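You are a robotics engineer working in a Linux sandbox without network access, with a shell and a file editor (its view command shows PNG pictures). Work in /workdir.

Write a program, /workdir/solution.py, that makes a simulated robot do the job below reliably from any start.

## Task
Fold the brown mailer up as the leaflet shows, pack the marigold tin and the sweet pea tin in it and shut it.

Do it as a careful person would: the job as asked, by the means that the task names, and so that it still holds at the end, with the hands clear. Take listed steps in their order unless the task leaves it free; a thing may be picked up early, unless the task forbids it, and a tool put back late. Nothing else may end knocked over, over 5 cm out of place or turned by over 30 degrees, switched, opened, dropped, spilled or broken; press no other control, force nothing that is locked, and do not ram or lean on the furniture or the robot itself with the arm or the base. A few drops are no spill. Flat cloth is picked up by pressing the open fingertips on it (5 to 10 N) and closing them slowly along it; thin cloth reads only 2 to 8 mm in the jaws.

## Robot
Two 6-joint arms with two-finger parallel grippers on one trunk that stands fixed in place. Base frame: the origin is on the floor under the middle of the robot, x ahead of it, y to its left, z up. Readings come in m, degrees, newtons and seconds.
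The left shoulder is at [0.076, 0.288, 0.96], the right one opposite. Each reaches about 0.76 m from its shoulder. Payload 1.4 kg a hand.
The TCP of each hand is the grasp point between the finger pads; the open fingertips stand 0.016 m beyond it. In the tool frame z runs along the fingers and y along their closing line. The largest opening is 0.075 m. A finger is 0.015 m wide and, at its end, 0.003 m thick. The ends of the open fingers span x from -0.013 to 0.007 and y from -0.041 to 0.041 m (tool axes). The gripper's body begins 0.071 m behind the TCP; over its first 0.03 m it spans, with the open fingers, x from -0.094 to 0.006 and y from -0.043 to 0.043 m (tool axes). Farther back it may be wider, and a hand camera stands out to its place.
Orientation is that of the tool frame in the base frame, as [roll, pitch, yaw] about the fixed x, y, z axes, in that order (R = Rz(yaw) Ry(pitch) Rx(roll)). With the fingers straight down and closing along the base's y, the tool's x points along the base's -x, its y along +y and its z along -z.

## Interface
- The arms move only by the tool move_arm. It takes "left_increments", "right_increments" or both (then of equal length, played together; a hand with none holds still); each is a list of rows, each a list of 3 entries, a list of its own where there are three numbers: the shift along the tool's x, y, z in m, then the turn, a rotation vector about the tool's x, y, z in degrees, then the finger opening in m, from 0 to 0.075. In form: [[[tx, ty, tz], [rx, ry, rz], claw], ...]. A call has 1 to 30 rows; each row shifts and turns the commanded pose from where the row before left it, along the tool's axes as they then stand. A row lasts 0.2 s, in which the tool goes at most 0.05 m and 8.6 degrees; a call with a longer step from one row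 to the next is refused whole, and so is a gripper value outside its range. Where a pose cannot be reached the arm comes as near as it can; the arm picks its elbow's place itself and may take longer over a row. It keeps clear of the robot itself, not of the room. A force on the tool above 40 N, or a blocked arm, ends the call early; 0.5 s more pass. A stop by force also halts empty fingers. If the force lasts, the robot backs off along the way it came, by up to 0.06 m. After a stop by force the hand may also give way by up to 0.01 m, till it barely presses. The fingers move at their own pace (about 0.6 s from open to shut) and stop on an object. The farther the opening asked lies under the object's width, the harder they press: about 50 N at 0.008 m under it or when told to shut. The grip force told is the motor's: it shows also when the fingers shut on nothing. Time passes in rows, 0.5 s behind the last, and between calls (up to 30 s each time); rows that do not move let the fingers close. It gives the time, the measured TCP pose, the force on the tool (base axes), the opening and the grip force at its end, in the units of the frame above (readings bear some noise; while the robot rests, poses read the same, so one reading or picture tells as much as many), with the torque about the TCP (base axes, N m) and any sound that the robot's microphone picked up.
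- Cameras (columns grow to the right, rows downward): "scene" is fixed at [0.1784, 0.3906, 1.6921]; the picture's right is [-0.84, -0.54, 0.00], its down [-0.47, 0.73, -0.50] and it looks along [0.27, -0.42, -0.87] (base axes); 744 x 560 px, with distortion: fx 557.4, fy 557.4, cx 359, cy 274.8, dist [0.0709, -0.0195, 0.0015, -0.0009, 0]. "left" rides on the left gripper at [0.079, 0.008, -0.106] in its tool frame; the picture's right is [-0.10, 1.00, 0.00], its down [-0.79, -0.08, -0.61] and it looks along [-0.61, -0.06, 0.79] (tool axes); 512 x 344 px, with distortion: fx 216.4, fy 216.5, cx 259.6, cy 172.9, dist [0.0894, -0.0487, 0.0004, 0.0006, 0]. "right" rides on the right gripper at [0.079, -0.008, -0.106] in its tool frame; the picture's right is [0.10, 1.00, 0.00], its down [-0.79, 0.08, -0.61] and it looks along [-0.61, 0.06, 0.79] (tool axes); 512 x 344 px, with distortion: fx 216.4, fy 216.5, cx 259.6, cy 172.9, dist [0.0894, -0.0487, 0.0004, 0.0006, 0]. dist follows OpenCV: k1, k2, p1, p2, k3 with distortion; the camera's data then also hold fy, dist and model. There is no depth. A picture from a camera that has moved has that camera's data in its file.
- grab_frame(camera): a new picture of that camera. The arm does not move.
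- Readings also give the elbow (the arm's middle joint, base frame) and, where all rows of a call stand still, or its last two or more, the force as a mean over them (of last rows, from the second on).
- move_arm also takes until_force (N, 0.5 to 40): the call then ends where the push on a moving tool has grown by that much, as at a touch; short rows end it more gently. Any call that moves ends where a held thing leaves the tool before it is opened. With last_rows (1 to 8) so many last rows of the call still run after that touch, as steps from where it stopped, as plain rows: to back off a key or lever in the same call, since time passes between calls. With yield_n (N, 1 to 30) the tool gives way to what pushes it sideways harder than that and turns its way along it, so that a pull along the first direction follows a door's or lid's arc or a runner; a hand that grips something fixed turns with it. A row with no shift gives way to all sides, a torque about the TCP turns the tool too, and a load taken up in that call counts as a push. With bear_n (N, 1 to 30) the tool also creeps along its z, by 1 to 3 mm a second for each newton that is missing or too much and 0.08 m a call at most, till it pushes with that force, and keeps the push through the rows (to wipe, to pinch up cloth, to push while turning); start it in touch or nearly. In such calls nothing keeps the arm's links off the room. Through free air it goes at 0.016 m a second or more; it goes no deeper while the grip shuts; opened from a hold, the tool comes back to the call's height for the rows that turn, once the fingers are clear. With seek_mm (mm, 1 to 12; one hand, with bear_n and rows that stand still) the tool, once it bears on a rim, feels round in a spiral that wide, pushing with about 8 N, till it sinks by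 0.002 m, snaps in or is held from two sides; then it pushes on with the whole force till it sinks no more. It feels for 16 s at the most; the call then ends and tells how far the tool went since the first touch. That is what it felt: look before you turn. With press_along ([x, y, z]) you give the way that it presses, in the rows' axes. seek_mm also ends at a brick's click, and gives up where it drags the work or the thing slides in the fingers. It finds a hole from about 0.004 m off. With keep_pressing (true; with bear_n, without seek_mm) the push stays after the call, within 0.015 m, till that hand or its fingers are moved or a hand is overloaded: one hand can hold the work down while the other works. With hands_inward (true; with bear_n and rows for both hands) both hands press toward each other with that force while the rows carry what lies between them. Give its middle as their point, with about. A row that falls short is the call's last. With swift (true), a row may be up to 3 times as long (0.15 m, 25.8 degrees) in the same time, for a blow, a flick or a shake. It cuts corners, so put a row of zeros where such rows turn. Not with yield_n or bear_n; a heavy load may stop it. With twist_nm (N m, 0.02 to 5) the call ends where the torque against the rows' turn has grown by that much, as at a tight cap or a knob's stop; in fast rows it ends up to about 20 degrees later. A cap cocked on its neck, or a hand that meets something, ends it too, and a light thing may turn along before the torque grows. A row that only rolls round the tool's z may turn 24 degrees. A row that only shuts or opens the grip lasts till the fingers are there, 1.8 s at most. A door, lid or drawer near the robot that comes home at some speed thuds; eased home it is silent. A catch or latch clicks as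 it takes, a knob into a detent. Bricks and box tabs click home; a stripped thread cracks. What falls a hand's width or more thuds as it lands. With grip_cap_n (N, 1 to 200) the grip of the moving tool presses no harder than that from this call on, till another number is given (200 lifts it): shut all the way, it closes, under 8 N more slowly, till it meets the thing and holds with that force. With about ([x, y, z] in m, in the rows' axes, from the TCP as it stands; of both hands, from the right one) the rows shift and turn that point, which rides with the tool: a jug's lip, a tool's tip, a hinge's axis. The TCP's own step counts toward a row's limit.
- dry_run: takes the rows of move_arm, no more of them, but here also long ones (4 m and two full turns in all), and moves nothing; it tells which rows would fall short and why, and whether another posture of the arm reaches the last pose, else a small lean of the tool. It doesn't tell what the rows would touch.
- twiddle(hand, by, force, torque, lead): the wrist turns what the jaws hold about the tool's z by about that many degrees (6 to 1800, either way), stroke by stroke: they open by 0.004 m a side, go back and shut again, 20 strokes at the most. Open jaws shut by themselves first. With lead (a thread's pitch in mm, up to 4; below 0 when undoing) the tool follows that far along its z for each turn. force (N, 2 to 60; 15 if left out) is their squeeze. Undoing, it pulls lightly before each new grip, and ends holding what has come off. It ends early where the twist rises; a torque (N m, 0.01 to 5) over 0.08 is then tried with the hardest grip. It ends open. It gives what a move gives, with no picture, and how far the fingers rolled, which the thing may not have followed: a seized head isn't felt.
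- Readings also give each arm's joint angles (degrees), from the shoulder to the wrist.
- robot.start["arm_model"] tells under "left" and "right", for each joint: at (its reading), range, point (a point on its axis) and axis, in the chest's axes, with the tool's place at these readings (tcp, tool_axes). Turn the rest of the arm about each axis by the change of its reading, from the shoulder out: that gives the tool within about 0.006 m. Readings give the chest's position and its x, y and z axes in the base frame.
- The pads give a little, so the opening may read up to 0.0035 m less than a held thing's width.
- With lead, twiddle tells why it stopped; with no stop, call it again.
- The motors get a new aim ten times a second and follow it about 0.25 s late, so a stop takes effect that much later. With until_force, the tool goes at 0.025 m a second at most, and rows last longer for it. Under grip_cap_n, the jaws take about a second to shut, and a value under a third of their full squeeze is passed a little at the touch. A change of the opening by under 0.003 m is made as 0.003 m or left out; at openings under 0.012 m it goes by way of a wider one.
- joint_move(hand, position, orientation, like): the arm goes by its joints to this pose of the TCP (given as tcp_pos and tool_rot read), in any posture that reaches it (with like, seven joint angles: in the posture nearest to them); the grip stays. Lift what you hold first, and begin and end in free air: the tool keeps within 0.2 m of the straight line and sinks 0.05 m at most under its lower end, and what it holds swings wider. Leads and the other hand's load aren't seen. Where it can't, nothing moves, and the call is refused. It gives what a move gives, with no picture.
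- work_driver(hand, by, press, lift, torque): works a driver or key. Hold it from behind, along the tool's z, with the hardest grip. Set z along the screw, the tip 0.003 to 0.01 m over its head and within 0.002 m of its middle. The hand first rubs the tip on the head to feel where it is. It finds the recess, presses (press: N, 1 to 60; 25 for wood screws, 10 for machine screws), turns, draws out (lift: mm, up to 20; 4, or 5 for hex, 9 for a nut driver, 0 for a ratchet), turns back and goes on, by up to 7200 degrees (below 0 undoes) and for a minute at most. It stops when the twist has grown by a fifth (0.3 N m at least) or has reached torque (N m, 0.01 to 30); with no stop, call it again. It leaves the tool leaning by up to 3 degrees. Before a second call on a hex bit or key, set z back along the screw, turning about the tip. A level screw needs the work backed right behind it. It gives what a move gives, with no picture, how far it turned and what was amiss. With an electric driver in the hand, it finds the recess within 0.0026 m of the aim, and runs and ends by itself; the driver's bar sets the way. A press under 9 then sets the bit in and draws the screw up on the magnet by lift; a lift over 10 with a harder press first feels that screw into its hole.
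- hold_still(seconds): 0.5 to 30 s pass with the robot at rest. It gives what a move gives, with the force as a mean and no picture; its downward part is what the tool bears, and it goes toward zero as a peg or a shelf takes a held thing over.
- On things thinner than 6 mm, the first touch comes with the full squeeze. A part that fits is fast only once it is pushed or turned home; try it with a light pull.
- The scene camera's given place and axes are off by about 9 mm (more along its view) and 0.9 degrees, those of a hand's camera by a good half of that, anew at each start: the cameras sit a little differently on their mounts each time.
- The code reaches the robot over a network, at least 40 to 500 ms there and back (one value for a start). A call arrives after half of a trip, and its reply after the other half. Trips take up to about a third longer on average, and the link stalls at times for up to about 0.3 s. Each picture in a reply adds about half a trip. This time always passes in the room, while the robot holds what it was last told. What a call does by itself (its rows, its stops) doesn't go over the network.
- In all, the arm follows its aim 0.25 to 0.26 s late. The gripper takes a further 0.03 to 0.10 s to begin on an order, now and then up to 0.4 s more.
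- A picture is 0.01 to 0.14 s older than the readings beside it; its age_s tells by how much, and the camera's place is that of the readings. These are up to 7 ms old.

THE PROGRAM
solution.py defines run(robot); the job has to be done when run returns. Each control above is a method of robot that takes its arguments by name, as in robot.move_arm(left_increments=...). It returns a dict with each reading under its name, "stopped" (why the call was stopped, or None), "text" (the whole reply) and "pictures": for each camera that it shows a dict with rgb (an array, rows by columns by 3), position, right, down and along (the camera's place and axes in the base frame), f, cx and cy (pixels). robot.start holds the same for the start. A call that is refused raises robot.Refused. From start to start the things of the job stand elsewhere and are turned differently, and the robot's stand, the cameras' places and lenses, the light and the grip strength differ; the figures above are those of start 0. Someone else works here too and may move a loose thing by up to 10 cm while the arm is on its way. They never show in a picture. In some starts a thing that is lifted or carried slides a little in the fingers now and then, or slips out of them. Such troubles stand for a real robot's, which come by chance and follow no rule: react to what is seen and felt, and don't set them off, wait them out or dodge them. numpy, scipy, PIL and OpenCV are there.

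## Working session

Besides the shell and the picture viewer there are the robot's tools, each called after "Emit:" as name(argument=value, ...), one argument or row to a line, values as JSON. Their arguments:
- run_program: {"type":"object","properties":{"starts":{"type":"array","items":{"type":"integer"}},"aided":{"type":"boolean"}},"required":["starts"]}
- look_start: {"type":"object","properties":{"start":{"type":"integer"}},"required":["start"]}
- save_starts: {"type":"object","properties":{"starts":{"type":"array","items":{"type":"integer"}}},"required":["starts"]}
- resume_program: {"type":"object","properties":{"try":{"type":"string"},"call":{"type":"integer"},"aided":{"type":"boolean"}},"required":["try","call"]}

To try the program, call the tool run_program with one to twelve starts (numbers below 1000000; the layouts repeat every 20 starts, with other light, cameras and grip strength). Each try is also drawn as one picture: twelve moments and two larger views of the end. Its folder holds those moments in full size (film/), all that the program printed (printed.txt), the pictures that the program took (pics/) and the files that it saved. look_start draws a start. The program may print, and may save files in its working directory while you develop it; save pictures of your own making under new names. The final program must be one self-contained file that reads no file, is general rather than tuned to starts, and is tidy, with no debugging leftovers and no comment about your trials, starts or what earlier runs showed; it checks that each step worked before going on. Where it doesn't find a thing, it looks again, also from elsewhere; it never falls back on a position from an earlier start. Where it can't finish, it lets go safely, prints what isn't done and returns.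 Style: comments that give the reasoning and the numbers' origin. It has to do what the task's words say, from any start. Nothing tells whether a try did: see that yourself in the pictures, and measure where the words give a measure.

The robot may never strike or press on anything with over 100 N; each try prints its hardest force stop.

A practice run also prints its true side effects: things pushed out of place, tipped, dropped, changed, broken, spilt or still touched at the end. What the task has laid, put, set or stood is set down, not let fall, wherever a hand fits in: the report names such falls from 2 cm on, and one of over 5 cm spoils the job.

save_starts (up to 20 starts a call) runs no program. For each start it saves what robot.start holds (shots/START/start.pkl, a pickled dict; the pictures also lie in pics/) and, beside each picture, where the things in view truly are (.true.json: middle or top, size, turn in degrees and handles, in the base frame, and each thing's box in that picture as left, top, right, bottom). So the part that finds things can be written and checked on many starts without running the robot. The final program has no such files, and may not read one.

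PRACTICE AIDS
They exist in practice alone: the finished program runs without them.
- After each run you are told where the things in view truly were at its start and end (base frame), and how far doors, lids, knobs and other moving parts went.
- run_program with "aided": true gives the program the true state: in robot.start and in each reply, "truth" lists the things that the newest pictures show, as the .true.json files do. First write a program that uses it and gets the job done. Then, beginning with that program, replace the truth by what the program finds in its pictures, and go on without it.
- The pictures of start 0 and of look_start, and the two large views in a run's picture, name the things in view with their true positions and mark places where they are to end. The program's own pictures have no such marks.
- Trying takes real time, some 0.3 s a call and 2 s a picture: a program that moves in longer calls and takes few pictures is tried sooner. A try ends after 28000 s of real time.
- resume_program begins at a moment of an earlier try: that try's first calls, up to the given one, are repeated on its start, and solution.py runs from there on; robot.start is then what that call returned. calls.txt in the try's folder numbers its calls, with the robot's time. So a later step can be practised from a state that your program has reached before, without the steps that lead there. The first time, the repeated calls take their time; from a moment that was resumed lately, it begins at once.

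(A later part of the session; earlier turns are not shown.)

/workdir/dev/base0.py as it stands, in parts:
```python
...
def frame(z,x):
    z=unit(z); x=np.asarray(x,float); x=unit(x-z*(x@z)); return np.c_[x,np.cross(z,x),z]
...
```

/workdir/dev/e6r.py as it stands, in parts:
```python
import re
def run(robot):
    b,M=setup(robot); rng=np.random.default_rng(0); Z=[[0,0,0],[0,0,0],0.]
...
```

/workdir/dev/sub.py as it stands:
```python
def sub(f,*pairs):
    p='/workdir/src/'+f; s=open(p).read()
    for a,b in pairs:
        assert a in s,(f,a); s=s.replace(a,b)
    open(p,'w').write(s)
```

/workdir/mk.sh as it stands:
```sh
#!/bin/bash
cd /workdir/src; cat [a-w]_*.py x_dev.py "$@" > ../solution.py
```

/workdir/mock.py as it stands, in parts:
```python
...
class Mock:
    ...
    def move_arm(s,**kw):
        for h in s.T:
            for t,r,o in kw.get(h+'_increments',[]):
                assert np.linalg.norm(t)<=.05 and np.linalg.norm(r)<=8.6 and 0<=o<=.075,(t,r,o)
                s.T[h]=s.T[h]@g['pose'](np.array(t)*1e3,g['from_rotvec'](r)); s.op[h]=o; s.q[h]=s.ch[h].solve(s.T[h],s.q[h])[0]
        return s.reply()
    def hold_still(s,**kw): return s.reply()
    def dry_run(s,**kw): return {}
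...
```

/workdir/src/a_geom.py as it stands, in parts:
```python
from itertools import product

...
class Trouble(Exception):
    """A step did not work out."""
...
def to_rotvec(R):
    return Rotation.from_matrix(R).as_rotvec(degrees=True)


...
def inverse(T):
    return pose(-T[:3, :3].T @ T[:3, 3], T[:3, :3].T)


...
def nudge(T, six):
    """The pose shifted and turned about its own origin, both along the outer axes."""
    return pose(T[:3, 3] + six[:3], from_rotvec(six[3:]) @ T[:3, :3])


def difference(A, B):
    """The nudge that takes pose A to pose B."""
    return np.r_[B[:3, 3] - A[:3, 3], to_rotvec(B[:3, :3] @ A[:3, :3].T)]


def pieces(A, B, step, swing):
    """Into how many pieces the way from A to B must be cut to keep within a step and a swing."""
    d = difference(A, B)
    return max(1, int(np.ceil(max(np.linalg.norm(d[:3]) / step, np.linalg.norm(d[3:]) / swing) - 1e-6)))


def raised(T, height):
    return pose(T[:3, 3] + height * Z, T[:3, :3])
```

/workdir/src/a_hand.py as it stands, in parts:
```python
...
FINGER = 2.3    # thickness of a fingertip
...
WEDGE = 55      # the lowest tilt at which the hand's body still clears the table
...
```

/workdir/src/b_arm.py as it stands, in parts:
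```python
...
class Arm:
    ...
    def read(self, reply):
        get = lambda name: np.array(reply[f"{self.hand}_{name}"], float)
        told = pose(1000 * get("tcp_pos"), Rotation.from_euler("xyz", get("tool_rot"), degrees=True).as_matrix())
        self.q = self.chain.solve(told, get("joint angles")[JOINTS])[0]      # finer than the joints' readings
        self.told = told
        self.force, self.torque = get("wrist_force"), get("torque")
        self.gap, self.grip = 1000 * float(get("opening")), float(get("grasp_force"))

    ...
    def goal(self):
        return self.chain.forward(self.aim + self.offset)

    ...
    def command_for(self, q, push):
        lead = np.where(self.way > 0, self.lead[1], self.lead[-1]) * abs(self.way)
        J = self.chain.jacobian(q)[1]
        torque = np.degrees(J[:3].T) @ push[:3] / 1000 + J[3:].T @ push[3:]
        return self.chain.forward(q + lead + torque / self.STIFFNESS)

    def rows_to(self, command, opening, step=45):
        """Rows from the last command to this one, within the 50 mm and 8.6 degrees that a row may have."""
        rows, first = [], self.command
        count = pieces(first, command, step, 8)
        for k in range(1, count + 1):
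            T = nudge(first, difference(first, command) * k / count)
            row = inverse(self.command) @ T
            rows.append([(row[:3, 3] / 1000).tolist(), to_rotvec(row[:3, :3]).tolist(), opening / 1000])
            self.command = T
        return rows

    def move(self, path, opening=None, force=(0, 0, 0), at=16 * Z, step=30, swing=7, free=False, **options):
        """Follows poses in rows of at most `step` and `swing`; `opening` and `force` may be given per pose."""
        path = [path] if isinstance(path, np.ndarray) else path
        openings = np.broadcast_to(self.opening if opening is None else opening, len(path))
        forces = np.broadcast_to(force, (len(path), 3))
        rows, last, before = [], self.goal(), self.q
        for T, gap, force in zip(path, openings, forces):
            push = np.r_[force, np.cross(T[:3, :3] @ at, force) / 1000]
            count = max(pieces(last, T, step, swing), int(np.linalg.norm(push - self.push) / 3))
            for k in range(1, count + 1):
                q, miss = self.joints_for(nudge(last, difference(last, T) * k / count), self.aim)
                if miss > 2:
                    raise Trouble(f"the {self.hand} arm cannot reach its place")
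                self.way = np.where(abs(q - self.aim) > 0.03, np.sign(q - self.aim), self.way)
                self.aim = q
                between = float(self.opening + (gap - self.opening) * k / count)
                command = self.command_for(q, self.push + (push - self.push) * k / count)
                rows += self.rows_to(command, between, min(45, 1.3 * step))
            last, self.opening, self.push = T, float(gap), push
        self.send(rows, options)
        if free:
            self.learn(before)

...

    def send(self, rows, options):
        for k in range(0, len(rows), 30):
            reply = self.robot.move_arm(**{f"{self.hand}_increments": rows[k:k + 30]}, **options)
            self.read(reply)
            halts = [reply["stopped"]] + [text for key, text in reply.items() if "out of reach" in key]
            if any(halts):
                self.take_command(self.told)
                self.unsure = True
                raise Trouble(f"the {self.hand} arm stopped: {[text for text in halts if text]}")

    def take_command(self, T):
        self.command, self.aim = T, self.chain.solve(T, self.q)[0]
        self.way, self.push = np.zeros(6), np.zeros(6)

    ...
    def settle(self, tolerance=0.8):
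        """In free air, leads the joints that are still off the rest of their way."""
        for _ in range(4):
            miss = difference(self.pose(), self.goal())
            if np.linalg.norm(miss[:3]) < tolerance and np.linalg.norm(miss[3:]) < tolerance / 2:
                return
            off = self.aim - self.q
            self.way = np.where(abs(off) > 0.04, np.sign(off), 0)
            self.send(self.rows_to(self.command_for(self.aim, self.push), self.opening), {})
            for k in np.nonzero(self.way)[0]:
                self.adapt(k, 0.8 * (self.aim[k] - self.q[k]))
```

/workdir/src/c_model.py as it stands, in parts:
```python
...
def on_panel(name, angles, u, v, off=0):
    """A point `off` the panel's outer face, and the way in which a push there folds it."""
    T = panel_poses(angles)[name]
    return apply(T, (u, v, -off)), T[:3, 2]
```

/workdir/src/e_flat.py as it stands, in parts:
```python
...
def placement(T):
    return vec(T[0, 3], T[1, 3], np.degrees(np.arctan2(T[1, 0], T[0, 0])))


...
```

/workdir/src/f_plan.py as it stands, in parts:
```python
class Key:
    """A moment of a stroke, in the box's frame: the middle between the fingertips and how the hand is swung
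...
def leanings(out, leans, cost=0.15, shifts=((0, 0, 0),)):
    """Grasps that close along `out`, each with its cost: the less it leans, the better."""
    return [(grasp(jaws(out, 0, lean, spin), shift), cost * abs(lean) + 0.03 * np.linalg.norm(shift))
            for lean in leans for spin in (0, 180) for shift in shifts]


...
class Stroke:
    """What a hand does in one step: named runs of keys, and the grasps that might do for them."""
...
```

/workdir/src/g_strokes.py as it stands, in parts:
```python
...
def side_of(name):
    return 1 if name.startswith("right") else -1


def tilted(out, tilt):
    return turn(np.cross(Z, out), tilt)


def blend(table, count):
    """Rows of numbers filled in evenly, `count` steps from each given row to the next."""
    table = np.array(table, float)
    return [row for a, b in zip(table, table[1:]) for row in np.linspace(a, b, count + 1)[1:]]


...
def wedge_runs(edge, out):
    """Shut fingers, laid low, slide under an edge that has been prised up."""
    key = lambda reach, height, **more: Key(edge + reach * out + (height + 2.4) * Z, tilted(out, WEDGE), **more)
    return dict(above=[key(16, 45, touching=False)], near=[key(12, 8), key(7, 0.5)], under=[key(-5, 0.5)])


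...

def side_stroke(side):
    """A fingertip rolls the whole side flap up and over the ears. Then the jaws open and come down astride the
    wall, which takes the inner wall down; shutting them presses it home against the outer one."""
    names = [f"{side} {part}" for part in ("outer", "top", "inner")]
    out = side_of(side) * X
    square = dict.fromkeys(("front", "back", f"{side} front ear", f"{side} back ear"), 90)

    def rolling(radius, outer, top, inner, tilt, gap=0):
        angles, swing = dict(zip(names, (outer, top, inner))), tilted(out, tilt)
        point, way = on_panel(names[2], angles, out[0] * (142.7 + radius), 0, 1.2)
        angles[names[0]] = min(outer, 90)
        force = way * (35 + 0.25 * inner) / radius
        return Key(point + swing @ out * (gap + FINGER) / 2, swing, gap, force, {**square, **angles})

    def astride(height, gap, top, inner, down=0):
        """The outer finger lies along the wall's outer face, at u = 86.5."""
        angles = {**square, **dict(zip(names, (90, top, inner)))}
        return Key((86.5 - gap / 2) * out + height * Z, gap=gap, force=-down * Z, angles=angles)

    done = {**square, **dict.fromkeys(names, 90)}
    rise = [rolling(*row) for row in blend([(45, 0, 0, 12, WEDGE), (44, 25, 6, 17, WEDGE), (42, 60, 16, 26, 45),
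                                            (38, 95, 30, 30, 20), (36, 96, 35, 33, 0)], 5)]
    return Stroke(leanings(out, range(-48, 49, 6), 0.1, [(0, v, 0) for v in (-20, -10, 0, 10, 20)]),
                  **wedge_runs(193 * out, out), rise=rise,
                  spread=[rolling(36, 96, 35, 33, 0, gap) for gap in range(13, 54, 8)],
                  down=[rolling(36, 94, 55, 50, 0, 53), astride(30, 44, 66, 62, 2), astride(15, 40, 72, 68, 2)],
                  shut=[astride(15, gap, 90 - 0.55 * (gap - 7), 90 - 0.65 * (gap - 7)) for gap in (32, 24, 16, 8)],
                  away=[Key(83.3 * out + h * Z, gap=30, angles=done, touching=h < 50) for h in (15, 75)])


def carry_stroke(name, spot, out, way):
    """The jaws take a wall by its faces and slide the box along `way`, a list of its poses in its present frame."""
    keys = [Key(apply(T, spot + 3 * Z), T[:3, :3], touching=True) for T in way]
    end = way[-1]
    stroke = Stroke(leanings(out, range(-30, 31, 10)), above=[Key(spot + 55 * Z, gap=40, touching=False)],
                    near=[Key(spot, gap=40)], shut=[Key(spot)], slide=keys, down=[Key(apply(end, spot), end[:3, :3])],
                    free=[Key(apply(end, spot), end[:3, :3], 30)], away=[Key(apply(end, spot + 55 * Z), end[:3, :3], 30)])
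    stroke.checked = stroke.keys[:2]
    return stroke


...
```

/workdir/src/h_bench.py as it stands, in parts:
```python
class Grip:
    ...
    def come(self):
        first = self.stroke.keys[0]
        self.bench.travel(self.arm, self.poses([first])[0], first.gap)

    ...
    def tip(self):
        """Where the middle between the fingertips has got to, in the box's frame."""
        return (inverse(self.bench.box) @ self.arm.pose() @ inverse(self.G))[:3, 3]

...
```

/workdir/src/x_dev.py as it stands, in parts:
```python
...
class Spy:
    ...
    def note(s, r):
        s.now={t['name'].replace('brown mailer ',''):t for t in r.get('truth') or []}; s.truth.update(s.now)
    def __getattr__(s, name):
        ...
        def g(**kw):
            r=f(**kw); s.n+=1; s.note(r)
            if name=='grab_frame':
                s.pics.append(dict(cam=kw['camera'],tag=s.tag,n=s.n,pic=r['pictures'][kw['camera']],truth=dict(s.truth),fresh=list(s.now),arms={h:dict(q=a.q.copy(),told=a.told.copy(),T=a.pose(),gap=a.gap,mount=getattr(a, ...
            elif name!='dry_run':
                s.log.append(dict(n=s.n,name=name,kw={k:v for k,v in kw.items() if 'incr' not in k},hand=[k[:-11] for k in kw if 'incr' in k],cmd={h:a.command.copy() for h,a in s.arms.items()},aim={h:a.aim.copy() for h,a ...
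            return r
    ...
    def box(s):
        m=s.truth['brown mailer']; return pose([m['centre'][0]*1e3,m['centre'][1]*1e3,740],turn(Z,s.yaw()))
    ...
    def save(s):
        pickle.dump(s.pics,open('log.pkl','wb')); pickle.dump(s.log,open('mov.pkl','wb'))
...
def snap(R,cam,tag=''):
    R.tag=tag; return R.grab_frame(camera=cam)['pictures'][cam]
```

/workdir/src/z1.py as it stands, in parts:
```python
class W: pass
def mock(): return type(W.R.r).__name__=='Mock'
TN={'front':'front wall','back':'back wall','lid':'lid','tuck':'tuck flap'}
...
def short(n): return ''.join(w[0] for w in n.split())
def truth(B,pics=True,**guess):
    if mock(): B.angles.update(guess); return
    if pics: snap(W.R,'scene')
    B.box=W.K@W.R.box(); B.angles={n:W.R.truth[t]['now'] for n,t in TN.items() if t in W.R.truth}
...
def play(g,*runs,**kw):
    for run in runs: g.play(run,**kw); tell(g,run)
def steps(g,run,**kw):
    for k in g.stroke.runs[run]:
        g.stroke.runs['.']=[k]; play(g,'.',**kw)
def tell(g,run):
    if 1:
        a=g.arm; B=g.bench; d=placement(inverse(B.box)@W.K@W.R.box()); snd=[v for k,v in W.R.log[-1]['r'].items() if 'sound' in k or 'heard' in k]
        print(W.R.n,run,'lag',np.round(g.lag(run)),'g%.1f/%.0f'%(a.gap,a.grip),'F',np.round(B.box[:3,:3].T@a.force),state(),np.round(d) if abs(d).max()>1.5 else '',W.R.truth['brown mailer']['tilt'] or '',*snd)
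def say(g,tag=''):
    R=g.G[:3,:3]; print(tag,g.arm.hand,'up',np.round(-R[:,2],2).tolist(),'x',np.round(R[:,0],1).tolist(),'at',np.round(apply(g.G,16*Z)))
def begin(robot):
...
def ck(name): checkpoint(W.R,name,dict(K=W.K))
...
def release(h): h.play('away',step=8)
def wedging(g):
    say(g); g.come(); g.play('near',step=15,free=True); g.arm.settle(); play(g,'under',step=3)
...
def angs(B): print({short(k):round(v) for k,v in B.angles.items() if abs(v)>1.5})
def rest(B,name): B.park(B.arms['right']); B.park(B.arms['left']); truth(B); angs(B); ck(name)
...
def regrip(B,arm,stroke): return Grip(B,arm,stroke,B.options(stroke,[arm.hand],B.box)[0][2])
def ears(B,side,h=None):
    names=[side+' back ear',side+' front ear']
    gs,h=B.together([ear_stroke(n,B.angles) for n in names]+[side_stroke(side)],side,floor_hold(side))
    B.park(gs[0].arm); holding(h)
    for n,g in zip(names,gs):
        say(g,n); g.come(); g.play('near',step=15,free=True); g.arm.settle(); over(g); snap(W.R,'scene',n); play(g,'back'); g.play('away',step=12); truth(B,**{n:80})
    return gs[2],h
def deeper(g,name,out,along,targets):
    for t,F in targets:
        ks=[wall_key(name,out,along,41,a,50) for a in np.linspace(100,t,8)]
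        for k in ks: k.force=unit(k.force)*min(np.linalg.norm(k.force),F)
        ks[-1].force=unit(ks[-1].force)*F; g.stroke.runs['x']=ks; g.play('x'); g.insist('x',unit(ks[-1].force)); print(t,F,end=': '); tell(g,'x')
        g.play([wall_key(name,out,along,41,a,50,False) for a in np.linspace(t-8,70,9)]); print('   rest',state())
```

View /tmp/a.png

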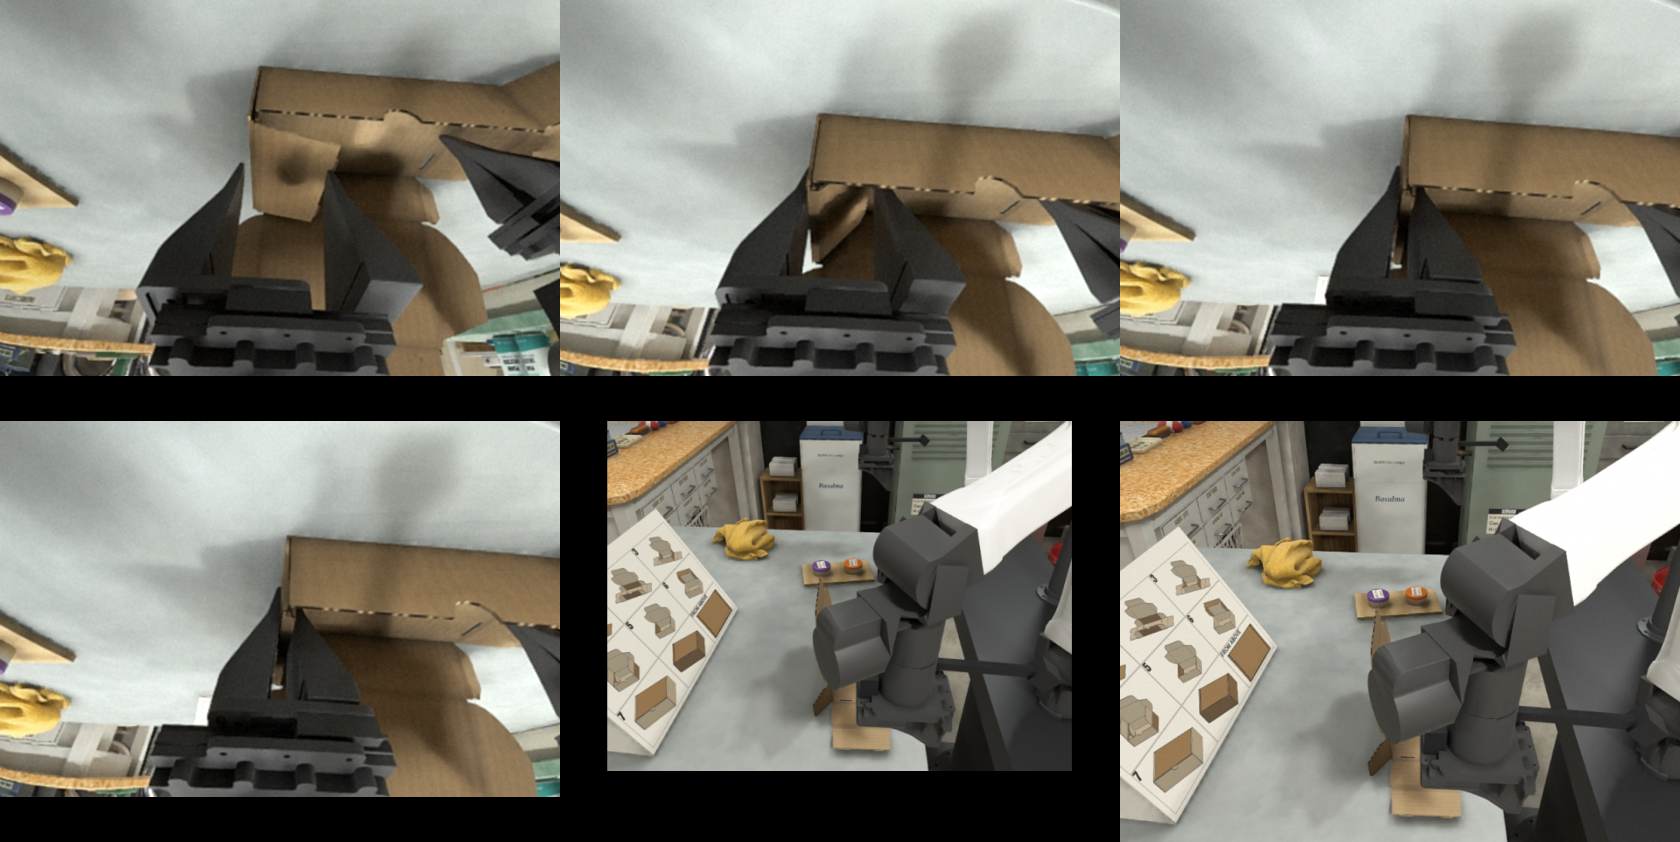

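```bash
cd /workdir; python3 - <<'E'
exec(open('/workdir/dev/sub.py').read())
sub('x_dev.py',("r=f(**kw); s.n+=1; s.note(r)\n","r=f(**kw); s.n+=1; s.note(r)\n            for l in r.get('text','').split('\\n'):\n                if any(w in l.lower() for w in('click','thud','sound','heard','crack')): print('SOUND',s.n,l[:150],[k for k in r if any(w in k+str(r[k] if k not in('text','pictures','truth') else '') for w in('click','thud','sound'))])\n"))
sub('z1.py',("def deeper(","""def side(B,g):
    wedging(g); play(g,'rise')
    for k in g.stroke.runs['spread']: g.play([k])
    tell(g,'spread'); play(g,'down',step=4); steps(g,'shut'); g.play(g.stroke.runs['shut'][-1:],gap=0); tell(g,'shut'); g.play(g.stroke.runs['away'][:1]); play(g,'away')
def deeper("""))
E
python3 ck.py 55 side
cat > src/t3.py <<'E'
def run(robot):
    R,B,L,Rt=begin(robot)
    try:
        g,h=ears(B,'left'); angs(B); ck('ears'); side(B,g); release(h); rest(B,'side')
    finally: R.save()
E
./mk.sh y_ck.py z1.py t3.py; python3 mock.py | tail -3
```

```text
/workdir/runs/055_start17 275
mock ok ['hold right up [0.39, -0.39, 0.84] x [-0.1, -0.9, -0.4] at [-25. -15.   3.]', 'left back ear left up [-0.0, -0.09, 1.0] x [0.0, -1.0, -0.1] at [ 0. -0.  3.]', 'left front ear left up [0.12, 0.07, 0.99] x [1.0, -0.3, -0.1] at [0. 0. 3.]', "{'f': 86, 'b': 86, 'l': -7, 't': 7, 'li': 11, 'lfe': 80, 'lbe': 80, 'ro': 90, 'rt': 73, 'ri': 105, 'rfe': 89, 'rbe': 89}", 'CK ears 293', ' left up [-0.0, -0.41, 0.91] x [0.0, -0.9, -0.4] at [  0. -11.   4.]', "{'f': 86, 'b': 86, 'l': -7, 't': 7, 'li': 11, 'lfe': 80, 'lbe': 80, 'ro': 90, 'rt': 73, 'ri': 105, 'rfe': 89, 'rbe': 89}", 'CK side 315']
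```

Emit:
resume_program(
  try="055_start17",
  call=275,
  aided=true,
)

```text
start 17: the program ran to its end; ended at 738 s after 51 calls; force stops 0; side effects: none; picture: runs/056_start17/film.png
truly, at the start (base frame, m): brown mailer middle [0.356, 0.076, 0.741], turned -77.0 degrees; marigold tin middle [0.4, -0.254, 0.764], turned -82.0 degrees; brown mailer inside top [0.36, 0.076, 0.742], turned -77.0 degrees; sweet pea tin middle [0.49, -0.235, 0.764], turned -74.0 degrees; brown mailer front wall middle [0.279, 0.058, 0.741], turned to 0.0 degrees (shut 90.0, open 0.0); brown mailer left front ear middle [0.256, 0.162, 0.741], turned to -0.0 degrees (shut 90.0, open 0.0); brown mailer left outer wall middle [0.331, 0.185, 0.741], turned to -0.0 degrees (shut 90.0, open 0.0); brown mailer left wall top middle [0.324, 0.212, 0.741], turned to 0.0 degrees (shut 90.0, open 0.0); brown mailer back wall middle [0.434, 0.094, 0.741], turned to -0.0 degrees (shut 90.0, open 0.0); brown mailer left back ear middle [0.408, 0.197, 0.741], turned to 0.0 degrees (shut 90.0, open 0.0); brown mailer right front ear middle [0.304, -0.046, 0.741], turned to -0.0 degrees (shut 90.0, open 0.0); brown mailer right outer wall middle [0.381, -0.034, 0.741], turned to -0.0 degrees (shut 90.0, open 0.0); brown mailer left inner wall middle [0.318, 0.239, 0.741], turned to 0.0 degrees (shut 90.0, open 0.0); seed tin board middle [0.445, -0.244, 0.745], turned -78.0 degrees; brown mailer right wall top middle [0.388, -0.061, 0.741], turned to 0.0 degrees (shut 90.0, open 0.0); brown mailer right back ear middle [0.456, -0.011, 0.741], turned to 0.0 degrees (shut 90.0, open 0.0)
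truly, at the end (base frame, m): brown mailer middle [0.377, 0.12, 0.741], turned -88.0 degrees; marigold tin middle [0.4, -0.254, 0.764], turned -82.0 degrees; brown mailer inside top [0.381, 0.12, 0.742], turned -88.0 degrees; sweet pea tin middle [0.49, -0.235, 0.764], turned -74.0 degrees; brown mailer left inner wall middle [0.373, 0.245, 0.811], turned to 13.6 degrees (shut 90.0, open 0.0); brown mailer left wall top middle [0.373, 0.239, 0.784], turned to 16.3 degrees (shut 90.0, open 0.0); brown mailer left lid wing middle [0.447, 0.219, 0.845], turned to 0.0 degrees (shut 90.0, open 0.0); seed tin board middle [0.445, -0.244, 0.745], turned -78.0 degrees; brown mailer left outer wall middle [0.373, 0.222, 0.761], turned to 50.7 degrees (shut 90.0, open 0.0); brown mailer left front ear middle [0.34, 0.204, 0.768], turned to 84.0 degrees (shut 90.0, open 0.0); brown mailer left back ear middle [0.407, 0.208, 0.768], turned to 81.7 degrees (shut 90.0, open 0.0); brown mailer tuck flap middle [0.465, 0.123, 0.917], turned to 6.9 degrees (shut 90.0, open 0.0); brown mailer front wall middle [0.32, 0.118, 0.766], turned to 83.1 degrees (shut 90.0, open 0.0); brown mailer lid middle [0.449, 0.122, 0.843], turned to -7.4 degrees (shut 90.0, open 0.0); brown mailer back wall middle [0.433, 0.122, 0.767], turned to 83.2 degrees (shut 90.0, open 0.0)
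truly, parts that move: brown mailer front wall turns from 90 (shut) to 0 (open) degrees: 0 at the start, 0 to 85.6 on the way, 83.1 at the end; brown mailer left front ear turns from 90 (shut) to 0 (open) degrees: -0 at the start, -38.4 to 157.9 on the way, 84 at the end; brown mailer left outer wall turns from 90 (shut) to 0 (open) degrees: -0 at the start, -0 to 90.5 on the way, 50.7 at the end; brown mailer left wall top turns from 90 (shut) to 0 (open) degrees: 0 at the start, 0 to 43.4 on the way, 16.3 at the end; brown mailer back wall turns from 90 (shut) to 0 (open) degrees: -0 at the start, -0 to 85.5 on the way, 83.2 at the end; brown mailer left back ear turns from 90 (shut) to 0 (open) degrees: 0 at the start, -39.6 to 143.9 on the way, 81.7 at the end; brown mailer right front ear turns from 90 (shut) to 0 (open) degrees: -0 at the start, -0 to 90.1 on the way, 89.4 at the end; brown mailer right outer wall turns from 90 (shut) to 0 (open) degrees: -0 at the start, -0 to 90.5 on the way, 89.5 at the end
hold right up [0.39, -0.39, 0.84] x [-0.1, -0.9, -0.4] at [-25. -15.   3.]
279 press lag [-6. 10.  5.] g0.0/41 F [ 2. -2. 17.]   
left back ear left up [-0.0, -0.09, 1.0] x [0.0, -1.0, -0.1] at [ 0. -0.  3.]
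287 over lag [1. 0. 1.] g0.0/37 F [-2.  0.  1.] lbe=144  
287 over lag [1. 0. 1.] g0.0/37 F [-2.  0.  1.]   
289 back lag [-2.  1.  1.] g0.0/37 F [ 3. -3.  2.] lbe=76  
left front ear left up [0.12, 0.07, 0.99] x [1.0, -0.3, -0.1] at [0. 0. 3.]
298 over lag [1. 3. 0.] g0.0/36 F [-0. -4.  2.] lfe=157  
298 over lag [1. 3. 0.] g0.0/36 F [-0. -4.  2.]   
300 back lag [-2. -1. -1.] g0.0/37 F [ 1.  2. -2.] lfe=84  
{'f': 86, 'b': 86, 'l': -7, 't': 7, 'li': 11, 'lfe': 84, 'lbe': 76, 'ro': 90, 'rt': 73, 'ri': 105, 'rfe': 89, 'rbe': 89}
CK ears 302
 left up [-0.0, -0.41, 0.91] x [0.0, -0.9, -0.4] at [  0. -11.   4.]
306 under lag [1. 1. 1.] g0.0/38 F [-3.  1. -2.]   
308 rise lag [6. 2. 2.] g0.0/37 F [-4. -4.  1.] b=83 lo=90 lt=40 li=34 lfe=90 lbe=90  
314 spread lag [-2. -0. -0.] g53.0/1 F [1. 3. 0.] lo=73 lt=27 li=20 lfe=87 lbe=86  
315 down lag [12.  3. -7.] g40.3/2 F [-2. -6. 14.] lo=78 lt=23 li=24  
316 . lag [15.  3. -7.] g32.6/2 F [-1. -2.  8.] lo=76 lt=25  
317 . lag [13.  3. -7.] g25.9/15 F [-1. -2.  9.] lt=23 li=26  
318 . lag [15.  3. -9.] g19.0/24 F [-1.  2. 10.] lo=73 lt=21 li=24  
319 . lag [  8.   2. -14.] g11.8/31 F [-1. -1. 18.] f=83 lo=81 lt=12 li=14  
320 shut lag [  3.   3. -16.] g4.3/18 F [-1. -3. 18.] lo=90 lt=3 li=4 lfe=90 lbe=90  
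322 away lag [4. 2. 1.] g30.2/0 F [ 1. -1. -2.] lo=70 lt=17 li=13 lfe=86 lbe=86  
{'f': 83, 'b': 83, 'l': -7, 't': 7, 'lo': 51, 'lt': 16, 'li': 14, 'lfe': 84, 'lbe': 82, 'ro': 90, 'rt': 73, 'ri': 104, 'rfe': 89, 'rbe': 89}
CK side 326
```

```bash
cd /workdir; python3 - <<'E'
exec(open('/workdir/dev/sub.py').read())
s=open('/workdir/src/g_strokes.py').read(); a=s.index('def side_stroke'); b=s.index('def carry_stroke')
s=s[:a]+'''def side_angles(side, outer, top, inner):
    """Once a side flap is upright, it holds the ears square, and they hold the front and back wall."""
    held = dict.fromkeys(("front", "back", f"{side} front ear", f"{side} back ear"), 90) if outer >= 90 else {}
    return {**held, f"{side} outer": min(outer, 90), f"{side} top": top, f"{side} inner": inner}


def flap_key(side, radius, outer, top, inner, tilt, gap=0, off=0, **more):
    """The inner fingertip on the side flap's last panel, or `off` it."""
    out, angles = side_of(side) * X, side_angles(side, outer, top, inner)
    point, way = on_panel(f"{side} inner", {**angles, f"{side} outer": outer}, out[0] * (142.7 + radius), 0, 1.2 + off)
    swing, force = tilted(out, tilt), (off == 0) * way * (35 + 0.25 * inner) / radius
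    return Key(point + swing @ out * (gap + FINGER) / 2, swing, gap, force, angles, **more)


def side_grasps(side):
    return leanings(side_of(side) * X, range(-48, 49, 6), 0.1, [(0, v, 0) for v in (-20, -10, 0, 10, 20)])


def flap_stroke(side):
    """Raises the side flap until the outer wall stands against the ears. Let go, it sinks back to about 50 degrees."""
    out, sunk = side_of(side) * X, (50, 14, 14)
    rise = blend([(45, 0, 0, 12, WEDGE), (44, 25, 6, 17, WEDGE), (42, 60, 16, 26, 45), (38, 95, 30, 30, 30)], 5)
    return Stroke(side_grasps(side), **wedge_runs(193 * out, out), rise=[flap_key(side, *row) for row in rise],
                  back=[flap_key(side, *row, off=2) for row in blend([rise[-1], (35, *sunk, 35)], 5)],
                  away=[flap_key(side, r, *sunk, 35, off=25, touching=False) for r in (35, 60)])


def roll_stroke(side, angles):
    """The inner of two open fingers rolls the flap over the ears. The jaws come down astride the wall, which takes
    the inner wall down, and shutting them presses its tabs home."""
    out, now = side_of(side) * X, [angles[f"{side} {part}"] for part in ("outer", "top", "inner")]

    def astride(height, gap, top, inner, down=0):
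        """The outer finger lies along the wall's outer face, at u = 86.5."""
        return Key((86.5 - gap / 2) * out + height * Z, gap=gap, force=-down * Z, angles=side_angles(side, 90, top, inner))

    over = blend([(27, *now, 30), (27, 92, 28, 24, 20), (27, 92, 48, 42, 5), (28, 92, 58, 52, 0)], 5)
    done = side_angles(side, 90, 90, 90)
    return Stroke(side_grasps(side), above=[flap_key(side, 70, *now, 30, 46, 25, touching=False)],
                  near=[flap_key(side, 27, *now, 30, 46, 18, touching=False)],
                  over=[flap_key(side, *row, 46) for row in over],
                  down=[astride(32, 40, 66, 62, 2), astride(15, 37, 74, 70, 2)],
                  shut=[astride(15, gap, 94 - 0.55 * gap, 94.5 - 0.65 * gap) for gap in (27, 17, 7)],
                  away=[Key(83.3 * out + h * Z, gap=30, angles=done, touching=h < 50) for h in (15, 75)])


'''+s[b:]
open('/workdir/src/g_strokes.py','w').write(s)
s=open('/workdir/src/z1.py').read(); a=s.index('def side(B,g)'); b=s.index('def deeper')
s=s[:a]+'''def side(B,g,name):
    wedging(g); play(g,'rise','back'); g.play('away',step=12); truth(B,**side_angles(name,50,14,14)); roll(B,g.arm,name)
def roll(B,arm,name):
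    g=regrip(B,arm,roll_stroke(name,B.angles)); say(g,'roll'); g.come(); g.play('near',step=15,free=True); play(g,'over'); play(g,'down',step=4); steps(g,'shut'); g.play(g.stroke.runs['shut'][-1:],gap=0); tell(g,'shut'); g.play(g.stroke.runs['away'][:1]); play(g,'away')
    if mock(): B.angles.update(side_angles(name,90,90,90))
'''+s[b:]
s=s.replace("+[side_stroke(side)]","+[flap_stroke(side),roll_stroke(side,side_angles(side,50,14,14))]")
open('/workdir/src/z1.py','w').write(s)
E
python3 ck.py 56 ears
cat > src/t3.py <<'E'
def run(robot):
    R,B,L,Rt=begin(robot)
    try:
        side(B,regrip(B,L,flap_stroke('left')),'left'); Rt.move([raised(Rt.goal(),h) for h in(10,75)],step=8); rest(B,'side')
    finally: R.save()
E
./mk.sh y_ck.py z1.py t3.py; python3 mock.py | tail -3
```

```text
/workdir/runs/056_start17 302
mock ok [' left up [-0.0, -0.31, 0.95] x [0.0, -1.0, -0.3] at [  0. -21.   4.]', 'roll left up [-0.0, -0.41, 0.91] x [0.0, -0.9, -0.4] at [  0. -11.   4.]', "{'f': 90, 'b': 90, 'l': -7, 't': 7, 'lo': 90, 'lt': 90, 'li': 90, 'lfe': 90, 'lbe': 90, 'ro': 90, 'rt': 73, 'ri': 105, 'rfe': 89, 'rbe': 89}", 'CK side 322']
```

Emit:
resume_program(
  try="056_start17",
  call=302,
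  aided=true,
)

```text
start 17: the program ran to its end; ended at 739 s after 23 calls; force stops 0; side effects: none; picture: runs/057_start17/film.png
truly, at the start (base frame, m): brown mailer middle [0.356, 0.076, 0.741], turned -77.0 degrees; marigold tin middle [0.4, -0.254, 0.764], turned -82.0 degrees; brown mailer inside top [0.36, 0.076, 0.742], turned -77.0 degrees; sweet pea tin middle [0.49, -0.235, 0.764], turned -74.0 degrees; brown mailer front wall middle [0.279, 0.058, 0.741], turned to 0.0 degrees (shut 90.0, open 0.0); brown mailer left front ear middle [0.256, 0.162, 0.741], turned to -0.0 degrees (shut 90.0, open 0.0); brown mailer left outer wall middle [0.331, 0.185, 0.741], turned to -0.0 degrees (shut 90.0, open 0.0); brown mailer left wall top middle [0.324, 0.212, 0.741], turned to 0.0 degrees (shut 90.0, open 0.0); brown mailer back wall middle [0.434, 0.094, 0.741], turned to -0.0 degrees (shut 90.0, open 0.0); brown mailer left back ear middle [0.408, 0.197, 0.741], turned to 0.0 degrees (shut 90.0, open 0.0); brown mailer right front ear middle [0.304, -0.046, 0.741], turned to -0.0 degrees (shut 90.0, open 0.0); brown mailer right outer wall middle [0.381, -0.034, 0.741], turned to -0.0 degrees (shut 90.0, open 0.0); brown mailer left inner wall middle [0.318, 0.239, 0.741], turned to 0.0 degrees (shut 90.0, open 0.0); seed tin board middle [0.445, -0.244, 0.745], turned -78.0 degrees; brown mailer right wall top middle [0.388, -0.061, 0.741], turned to 0.0 degrees (shut 90.0, open 0.0); brown mailer right back ear middle [0.456, -0.011, 0.741], turned to 0.0 degrees (shut 90.0, open 0.0)
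truly, at the end (base frame, m): brown mailer middle [0.369, 0.142, 0.741], turned -88.0 degrees; marigold tin middle [0.4, -0.254, 0.764], turned -82.0 degrees; brown mailer inside top [0.373, 0.143, 0.742], turned -88.0 degrees; sweet pea tin middle [0.49, -0.235, 0.764], turned -74.0 degrees; brown mailer left wall top middle [0.364, 0.26, 0.784], turned to 52.8 degrees (shut 90.0, open 0.0); brown mailer left inner wall middle [0.365, 0.235, 0.794], turned to 58.2 degrees (shut 90.0, open 0.0); brown mailer left lid wing middle [0.435, 0.242, 0.846], turned to 0.0 degrees (shut 90.0, open 0.0); brown mailer left outer wall middle [0.365, 0.245, 0.761], turned to 51.0 degrees (shut 90.0, open 0.0); brown mailer left front ear middle [0.333, 0.227, 0.767], turned to 84.1 degrees (shut 90.0, open 0.0); seed tin board middle [0.445, -0.244, 0.745], turned -78.0 degrees; brown mailer left back ear middle [0.398, 0.23, 0.767], turned to 83.2 degrees (shut 90.0, open 0.0); brown mailer tuck flap middle [0.452, 0.146, 0.918], turned to 6.9 degrees (shut 90.0, open 0.0); brown mailer front wall middle [0.313, 0.14, 0.767], turned to 85.5 degrees (shut 90.0, open 0.0); brown mailer lid middle [0.438, 0.145, 0.844], turned to -7.4 degrees (shut 90.0, open 0.0); brown mailer back wall middle [0.425, 0.145, 0.767], turned to 85.0 degrees (shut 90.0, open 0.0); brown mailer right wall top middle [0.372, 0.059, 0.794], turned to 73.4 degrees (shut 90.0, open 0.0)
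truly, parts that move: brown mailer front wall turns from 90 (shut) to 0 (open) degrees: 0 at the start, 0 to 85.5 on the way, 85.5 at the end; brown mailer left front ear turns from 90 (shut) to 0 (open) degrees: -0 at the start, -38.4 to 157.9 on the way, 84.1 at the end; brown mailer left outer wall turns from 90 (shut) to 0 (open) degrees: -0 at the start, -0 to 90.5 on the way, 51 at the end; brown mailer left wall top turns from 90 (shut) to 0 (open) degrees: 0 at the start, 0 to 95.7 on the way, 52.8 at the end; brown mailer back wall turns from 90 (shut) to 0 (open) degrees: -0 at the start, -0 to 85.5 on the way, 85 at the end; brown mailer left back ear turns from 90 (shut) to 0 (open) degrees: 0 at the start, -39.4 to 143.9 on the way, 83.2 at the end; brown mailer right front ear turns from 90 (shut) to 0 (open) degrees: -0 at the start, -0 to 89.4 on the way, 89.4 at the end; brown mailer right outer wall turns from 90 (shut) to 0 (open) degrees: -0 at the start, -0 to 89.6 on the way, 89.5 at the end
 left up [-0.0, -0.31, 0.95] x [0.0, -1.0, -0.3] at [  0. -21.   4.]
306 under lag [ 3. -2. -0.] g0.0/37 F [-4.  1. -1.]   
308 rise lag [ 5. -1.  3.] g0.0/37 F [-3.  0.  1.] b=83 lo=90 lt=32 li=34 lfe=90 lbe=90  
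309 back lag [-0.  1.  2.] g0.0/37 F [ 3. -4.  1.] lo=49 lt=14 li=15 lfe=84 lbe=81  
roll left up [-0.0, -0.41, 0.91] x [0.0, -0.9, -0.4] at [  0. -11.   4.]
314 over lag [5. 2. 2.] g45.6/0 F [-2. -2.  2.] lo=90 lt=78 li=32 lfe=90 lbe=90  
315 down lag [ 3. -0.  0.] g36.5/0 F [-1.  0.  3.] lt=94 li=47  
316 . lag [ 2. -1.  1.] g26.9/1 F [ 2.  4. -4.] b=85 lt=96 li=56  
317 . lag [ 2. -0.  1.] g17.3/3 F [ 1.  3. -1.] li=68  
318 . lag [ 1. -1. -0.] g7.2/3 F [ 0.  3. -1.] lt=72 li=106  
319 shut lag [ 2. -1. -0.] g5.5/53 F [1. 3. 1.] li=109  
321 away lag [-1.  1.  2.] g29.5/0 F [ 0. -0. -3.] lo=51 lt=53 li=58 lfe=84 lbe=83  
{'f': 86, 'b': 85, 'l': -7, 't': 7, 'lo': 51, 'lt': 53, 'li': 58, 'lfe': 84, 'lbe': 83, 'ro': 90, 'rt': 73, 'ri': 104, 'rfe': 89, 'rbe': 89}
CK side 325
```

```bash
cd /workdir; cat > src/t3.py <<'E'
def fine(g,tag):
    R=W.R; a=g.arm; snap(R,a.hand); print(R.n,tag,'w%.1f'%g.tip()[2],'g%.1f/%.0f'%(a.gap,a.grip),np.round(a.force),*['%s=%.1f'%(short(n),R.truth[TN[n]]['now']) for n in('front','back','left outer','left top','left inner')])
def run(robot):
    R,B,L,Rt=begin(robot)
    try:
        g=regrip(B,L,flap_stroke('left')); wedging(g); g.play('rise'); g.play('back'); g.play('away',step=12); truth(B,**side_angles('left',50,14,14))
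        g=regrip(B,L,roll_stroke('left',B.angles)); g.come(); g.play('near',step=15,free=True); g.play('over'); g.play('down',step=4); ck('down')
        for k in g.stroke.runs['shut']: g.play([k]); fine(g,'shut')
        for F in (4,8,14):
            k.force=-F*Z; g.play([k]); fine(g,F)
        g.play([k],gap=0,grip_cap_n=8); R.hold_still(seconds=.7); fine(g,'cap8')
        g.play([k],gap=0,grip_cap_n=200); fine(g,'full'); k.force=0*Z; g.play([k],gap=0)
        g.play(g.stroke.runs['away'][:1]); fine(g,'open'); g.play('away'); Rt.move([raised(Rt.goal(),h) for h in(10,75)],step=8); rest(B,'side')
    finally: R.save()
E
./mk.sh y_ck.py z1.py t3.py; python3 mock.py | tail -3 | cut -c1-200
```

```text
mock ok [' left up [-0.0, -0.31, 0.95] x [0.0, -1.0, -0.3] at [  0. -21.   4.]', 'CK down 313', "{'f': 86, 'b': 86, 'l': -7, 't': 7, 'lo': 50, 'lt': 14, 'li': 14, 'lfe': 84, 'lbe': 76, 'ro': 90, 'rt':
```

Emit:
resume_program(
  try="056_start17",
  call=302,
  aided=true,
)

```text
start 17: the program crashed; ended at 723 s after 23 calls; force stops 0; side effects: wj mailer is still touched; wj mailer left side is still touched; wj mailer left inner is still touched; picture: runs/058_start17/film.png
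truly, at the start (base frame, m): brown mailer middle [0.356, 0.076, 0.741], turned -77.0 degrees; marigold tin middle [0.4, -0.254, 0.764], turned -82.0 degrees; brown mailer inside top [0.36, 0.076, 0.742], turned -77.0 degrees; sweet pea tin middle [0.49, -0.235, 0.764], turned -74.0 degrees; brown mailer front wall middle [0.279, 0.058, 0.741], turned to 0.0 degrees (shut 90.0, open 0.0); brown mailer left front ear middle [0.256, 0.162, 0.741], turned to -0.0 degrees (shut 90.0, open 0.0); brown mailer left outer wall middle [0.331, 0.185, 0.741], turned to -0.0 degrees (shut 90.0, open 0.0); brown mailer left wall top middle [0.324, 0.212, 0.741], turned to 0.0 degrees (shut 90.0, open 0.0); brown mailer back wall middle [0.434, 0.094, 0.741], turned to -0.0 degrees (shut 90.0, open 0.0); brown mailer left back ear middle [0.408, 0.197, 0.741], turned to 0.0 degrees (shut 90.0, open 0.0); brown mailer right front ear middle [0.304, -0.046, 0.741], turned to -0.0 degrees (shut 90.0, open 0.0); brown mailer right outer wall middle [0.381, -0.034, 0.741], turned to -0.0 degrees (shut 90.0, open 0.0); brown mailer left inner wall middle [0.318, 0.239, 0.741], turned to 0.0 degrees (shut 90.0, open 0.0); seed tin board middle [0.445, -0.244, 0.745], turned -78.0 degrees; brown mailer right wall top middle [0.388, -0.061, 0.741], turned to 0.0 degrees (shut 90.0, open 0.0); brown mailer right back ear middle [0.456, -0.011, 0.741], turned to 0.0 degrees (shut 90.0, open 0.0)
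truly, at the end (base frame, m): brown mailer middle [0.369, 0.143, 0.741], turned -88.0 degrees; marigold tin middle [0.4, -0.254, 0.764], turned -82.0 degrees; sweet pea tin middle [0.49, -0.235, 0.764], turned -74.0 degrees; brown mailer left front ear middle [0.334, 0.225, 0.767], turned to 89.5 degrees (shut 90.0, open 0.0); brown mailer left inner wall middle [0.366, 0.224, 0.769], turned to 102.6 degrees (shut 90.0, open 0.0); brown mailer left outer wall middle [0.366, 0.229, 0.767], turned to 89.6 degrees (shut 90.0, open 0.0); brown mailer left wall top middle [0.366, 0.226, 0.794], turned to 77.1 degrees (shut 90.0, open 0.0); brown mailer front wall middle [0.314, 0.141, 0.767], turned to 85.5 degrees (shut 90.0, open 0.0); brown mailer left back ear middle [0.398, 0.228, 0.767], turned to 89.4 degrees (shut 90.0, open 0.0); brown mailer right front ear middle [0.34, 0.058, 0.767], turned to 89.4 degrees (shut 90.0, open 0.0); brown mailer right inner wall middle [0.372, 0.063, 0.769], turned to 104.1 degrees (shut 90.0, open 0.0); brown mailer right outer wall middle [0.372, 0.057, 0.767], turned to 89.5 degrees (shut 90.0, open 0.0); brown mailer right wall top middle [0.372, 0.059, 0.794], turned to 73.4 degrees (shut 90.0, open 0.0); brown mailer right back ear middle [0.405, 0.061, 0.767], turned to 89.4 degrees (shut 90.0, open 0.0); brown mailer back wall middle [0.425, 0.145, 0.767], turned to 84.9 degrees (shut 90.0, open 0.0); brown mailer left lid wing middle [0.435, 0.242, 0.846], turned to 0.0 degrees (shut 90.0, open 0.0)
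truly, parts that move: brown mailer front wall turns from 90 (shut) to 0 (open) degrees: 0 at the start, 0 to 85.5 on the way, 85.5 at the end; brown mailer left front ear turns from 90 (shut) to 0 (open) degrees: -0 at the start, -0 to 90.2 on the way, 89.5 at the end; brown mailer left outer wall turns from 90 (shut) to 0 (open) degrees: -0 at the start, -0 to 90.5 on the way, 89.6 at the end; brown mailer left wall top turns from 90 (shut) to 0 (open) degrees: 0 at the start, 0 to 95.4 on the way, 77.1 at the end; brown mailer back wall turns from 90 (shut) to 0 (open) degrees: -0 at the start, -0 to 85.5 on the way, 84.9 at the end; brown mailer left back ear turns from 90 (shut) to 0 (open) degrees: 0 at the start, 0 to 90.2 on the way, 89.4 at the end; brown mailer right front ear turns from 90 (shut) to 0 (open) degrees: -0 at the start, -0 to 89.4 on the way, 89.4 at the end; brown mailer right outer wall turns from 90 (shut) to 0 (open) degrees: -0 at the start, -0 to 89.6 on the way, 89.5 at the end
 left up [-0.0, -0.31, 0.95] x [0.0, -1.0, -0.3] at [  0. -21.   4.]
309 under lag [ 2.  0. -0.] g0.0/37 F [-5.  1. -1.]   
CK down 318
320 shut w13.7 g26.9/1 [ 3. -2. -4.] f=85.5 b=84.7 lo=90.0 lt=94.4 li=57.6
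322 shut w13.6 g17.3/3 [ 3. -1.  1.] f=85.5 b=84.9 lo=89.8 lt=95.4 li=68.3
324 shut w15.0 g7.2/3 [ 3. -0.  0.] f=85.5 b=84.9 lo=89.8 lt=72.9 li=105.9
Traceback (most recent call last):
  File "solution.py", line 1099, in run
    k.force=-F*Z; g.play([k]); fine(g,F)
                  ~~~~~~^^^^^
  File "solution.py", line 851, in play
    self.arm.move(self.poses(keys), [key.gap for key in keys] if gap is None else gap,
    ~~~~~~~~~~~~~^^^^^^^^^^^^^^^^^^^^^^^^^^^^^^^^^^^^^^^^^^^^^^^^^^^^^^^^^^^^^^^^^^^^^
  File "solution.py", line 301, in move
    self.send(rows, options)
    ~~~~~~~~~^^^^^^^^^^^^^^^
  File "solution.py", line 327, in send
    raise Trouble(f"the {self.hand} arm stopped: {[text for text in halts if text]}")
<run_path>.Trouble: the left arm stopped: ['stopped in row 1 (left hand): the held thing left the tool; the commanded pose is now the measured one']
```

```bash
cd /workdir; python3 - <<'E'
exec(open('/workdir/dev/sub.py').read())
s=open('/workdir/src/b_arm.py').read()
a=s.index('    def rows_to('); b=s.index('    def move(')
s=s[:a]+s[b:]
a=s.index('    def send('); b=s.index('    def take_command(')
s=s[:a]+'''    def send(self, orders, options, step=45):
        """Plays (command, opening) pairs as rows, within the 50 mm and 8.6 degrees that a row may have."""
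        for _ in range(len(orders) // 10 + 5):
            orders = [(nudge(a, difference(a, b) * k / count), gap)
                      for a, (b, gap) in zip([self.command] + [T for T, _ in orders], orders)
                      for count in [pieces(a, b, step, 8)] for k in range(1, count + 1)]
            rows = []
            for T, gap in orders[:30]:
                row, self.command = inverse(self.command) @ T, T
                rows.append([(row[:3, 3] / 1000).tolist(), to_rotvec(row[:3, :3]).tolist(), gap / 1000])
            reply = self.robot.move_arm(**{f"{self.hand}_increments": rows}, **options)
            self.read(reply)
            halt = reply["stopped"] or next((text for key, text in reply.items() if "out of reach" in key), None)
            # Card that gives way between the fingers is reported as a lost thing; that is no reason to stop.
            lost = re.search(r"row (\\d+).*left the tool", halt or "")
            if halt:
                self.command, self.unsure = self.told, True
                if not lost:
                    break
            orders = orders[int(lost[1]) - 1 if lost else 30:]
            if not orders:
                return
        self.take_command(self.command)
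        raise Trouble(f"the {self.hand} arm stopped: {halt}")

'''+s[b:]
open('/workdir/src/b_arm.py','w').write(s)
sub('b_arm.py',("rows, last, before = [], self.goal(), self.q","orders, last, before = [], self.goal(), self.q"),
("""                command = self.command_for(q, self.push + (push - self.push) * k / count)
                rows += self.rows_to(command, between, min(45, 1.3 * step))
""","""                orders.append((self.command_for(q, self.push + (push - self.push) * k / count), between))
"""),("self.send(rows, options)\n        if free","self.send(orders, options, min(45, 1.3 * step))\n        if free"),
("self.send(self.rows_to(self.command_for(self.aim, self.push), self.opening), {})","self.send([(self.command_for(self.aim, self.push), self.opening)], {})"))
sub('a_geom.py',("from itertools import product","import re\nfrom itertools import product"))
s=open('/workdir/mock.py').read()
s=s.replace("    def hold_still","    def joint_move(s,hand,position,orientation,**kw):\n        s.T[hand]=g['pose'](np.array(position)*1e3,Rotation.from_euler('xyz',orientation,degrees=True).as_matrix()); return s.reply()\n    def hold_still")
open('/workdir/mock.py','w').write(s)
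E
python3 ck.py 58 down
python3 - <<'E'
s=open('/workdir/src/t3.py').read(); a=s.index("        g=regrip(B,L,flap"); b=s.index("        for k in g.stroke")
s=s[:a]+"        g=regrip(B,L,roll_stroke('left',side_angles('left',50,14,14))); B.box=L.goal()@inverse(g.stroke.runs['down'][-1].frame@g.G); say(g); print(placement(B.box),B.box[2])\n"+s[b:]
open('/workdir/src/t3.py','w').write(s)
E
./mk.sh y_ck.py z1.py t3.py; python3 mock.py | tail -3 | cut -c1-300
```

```text
/workdir/runs/058_start17 318
mock ok [' left up [-0.0, -0.41, 0.91] x [0.0, -0.9, -0.4] at [  0. -11.   4.]', '[373.5 129.2 -90. ] [  0.   0.   1. 740.]', "{'f': 86, 'b': 84, 'l': -7, 't': 7, 'lo': 90, 'lt': 93, 'li': 49, 'lfe': 89, 'lbe': 89, 'ro': 90, 'rt': 73, 'ri': 104, 'rfe': 89, 'rbe': 89}", 'CK side 342']
```

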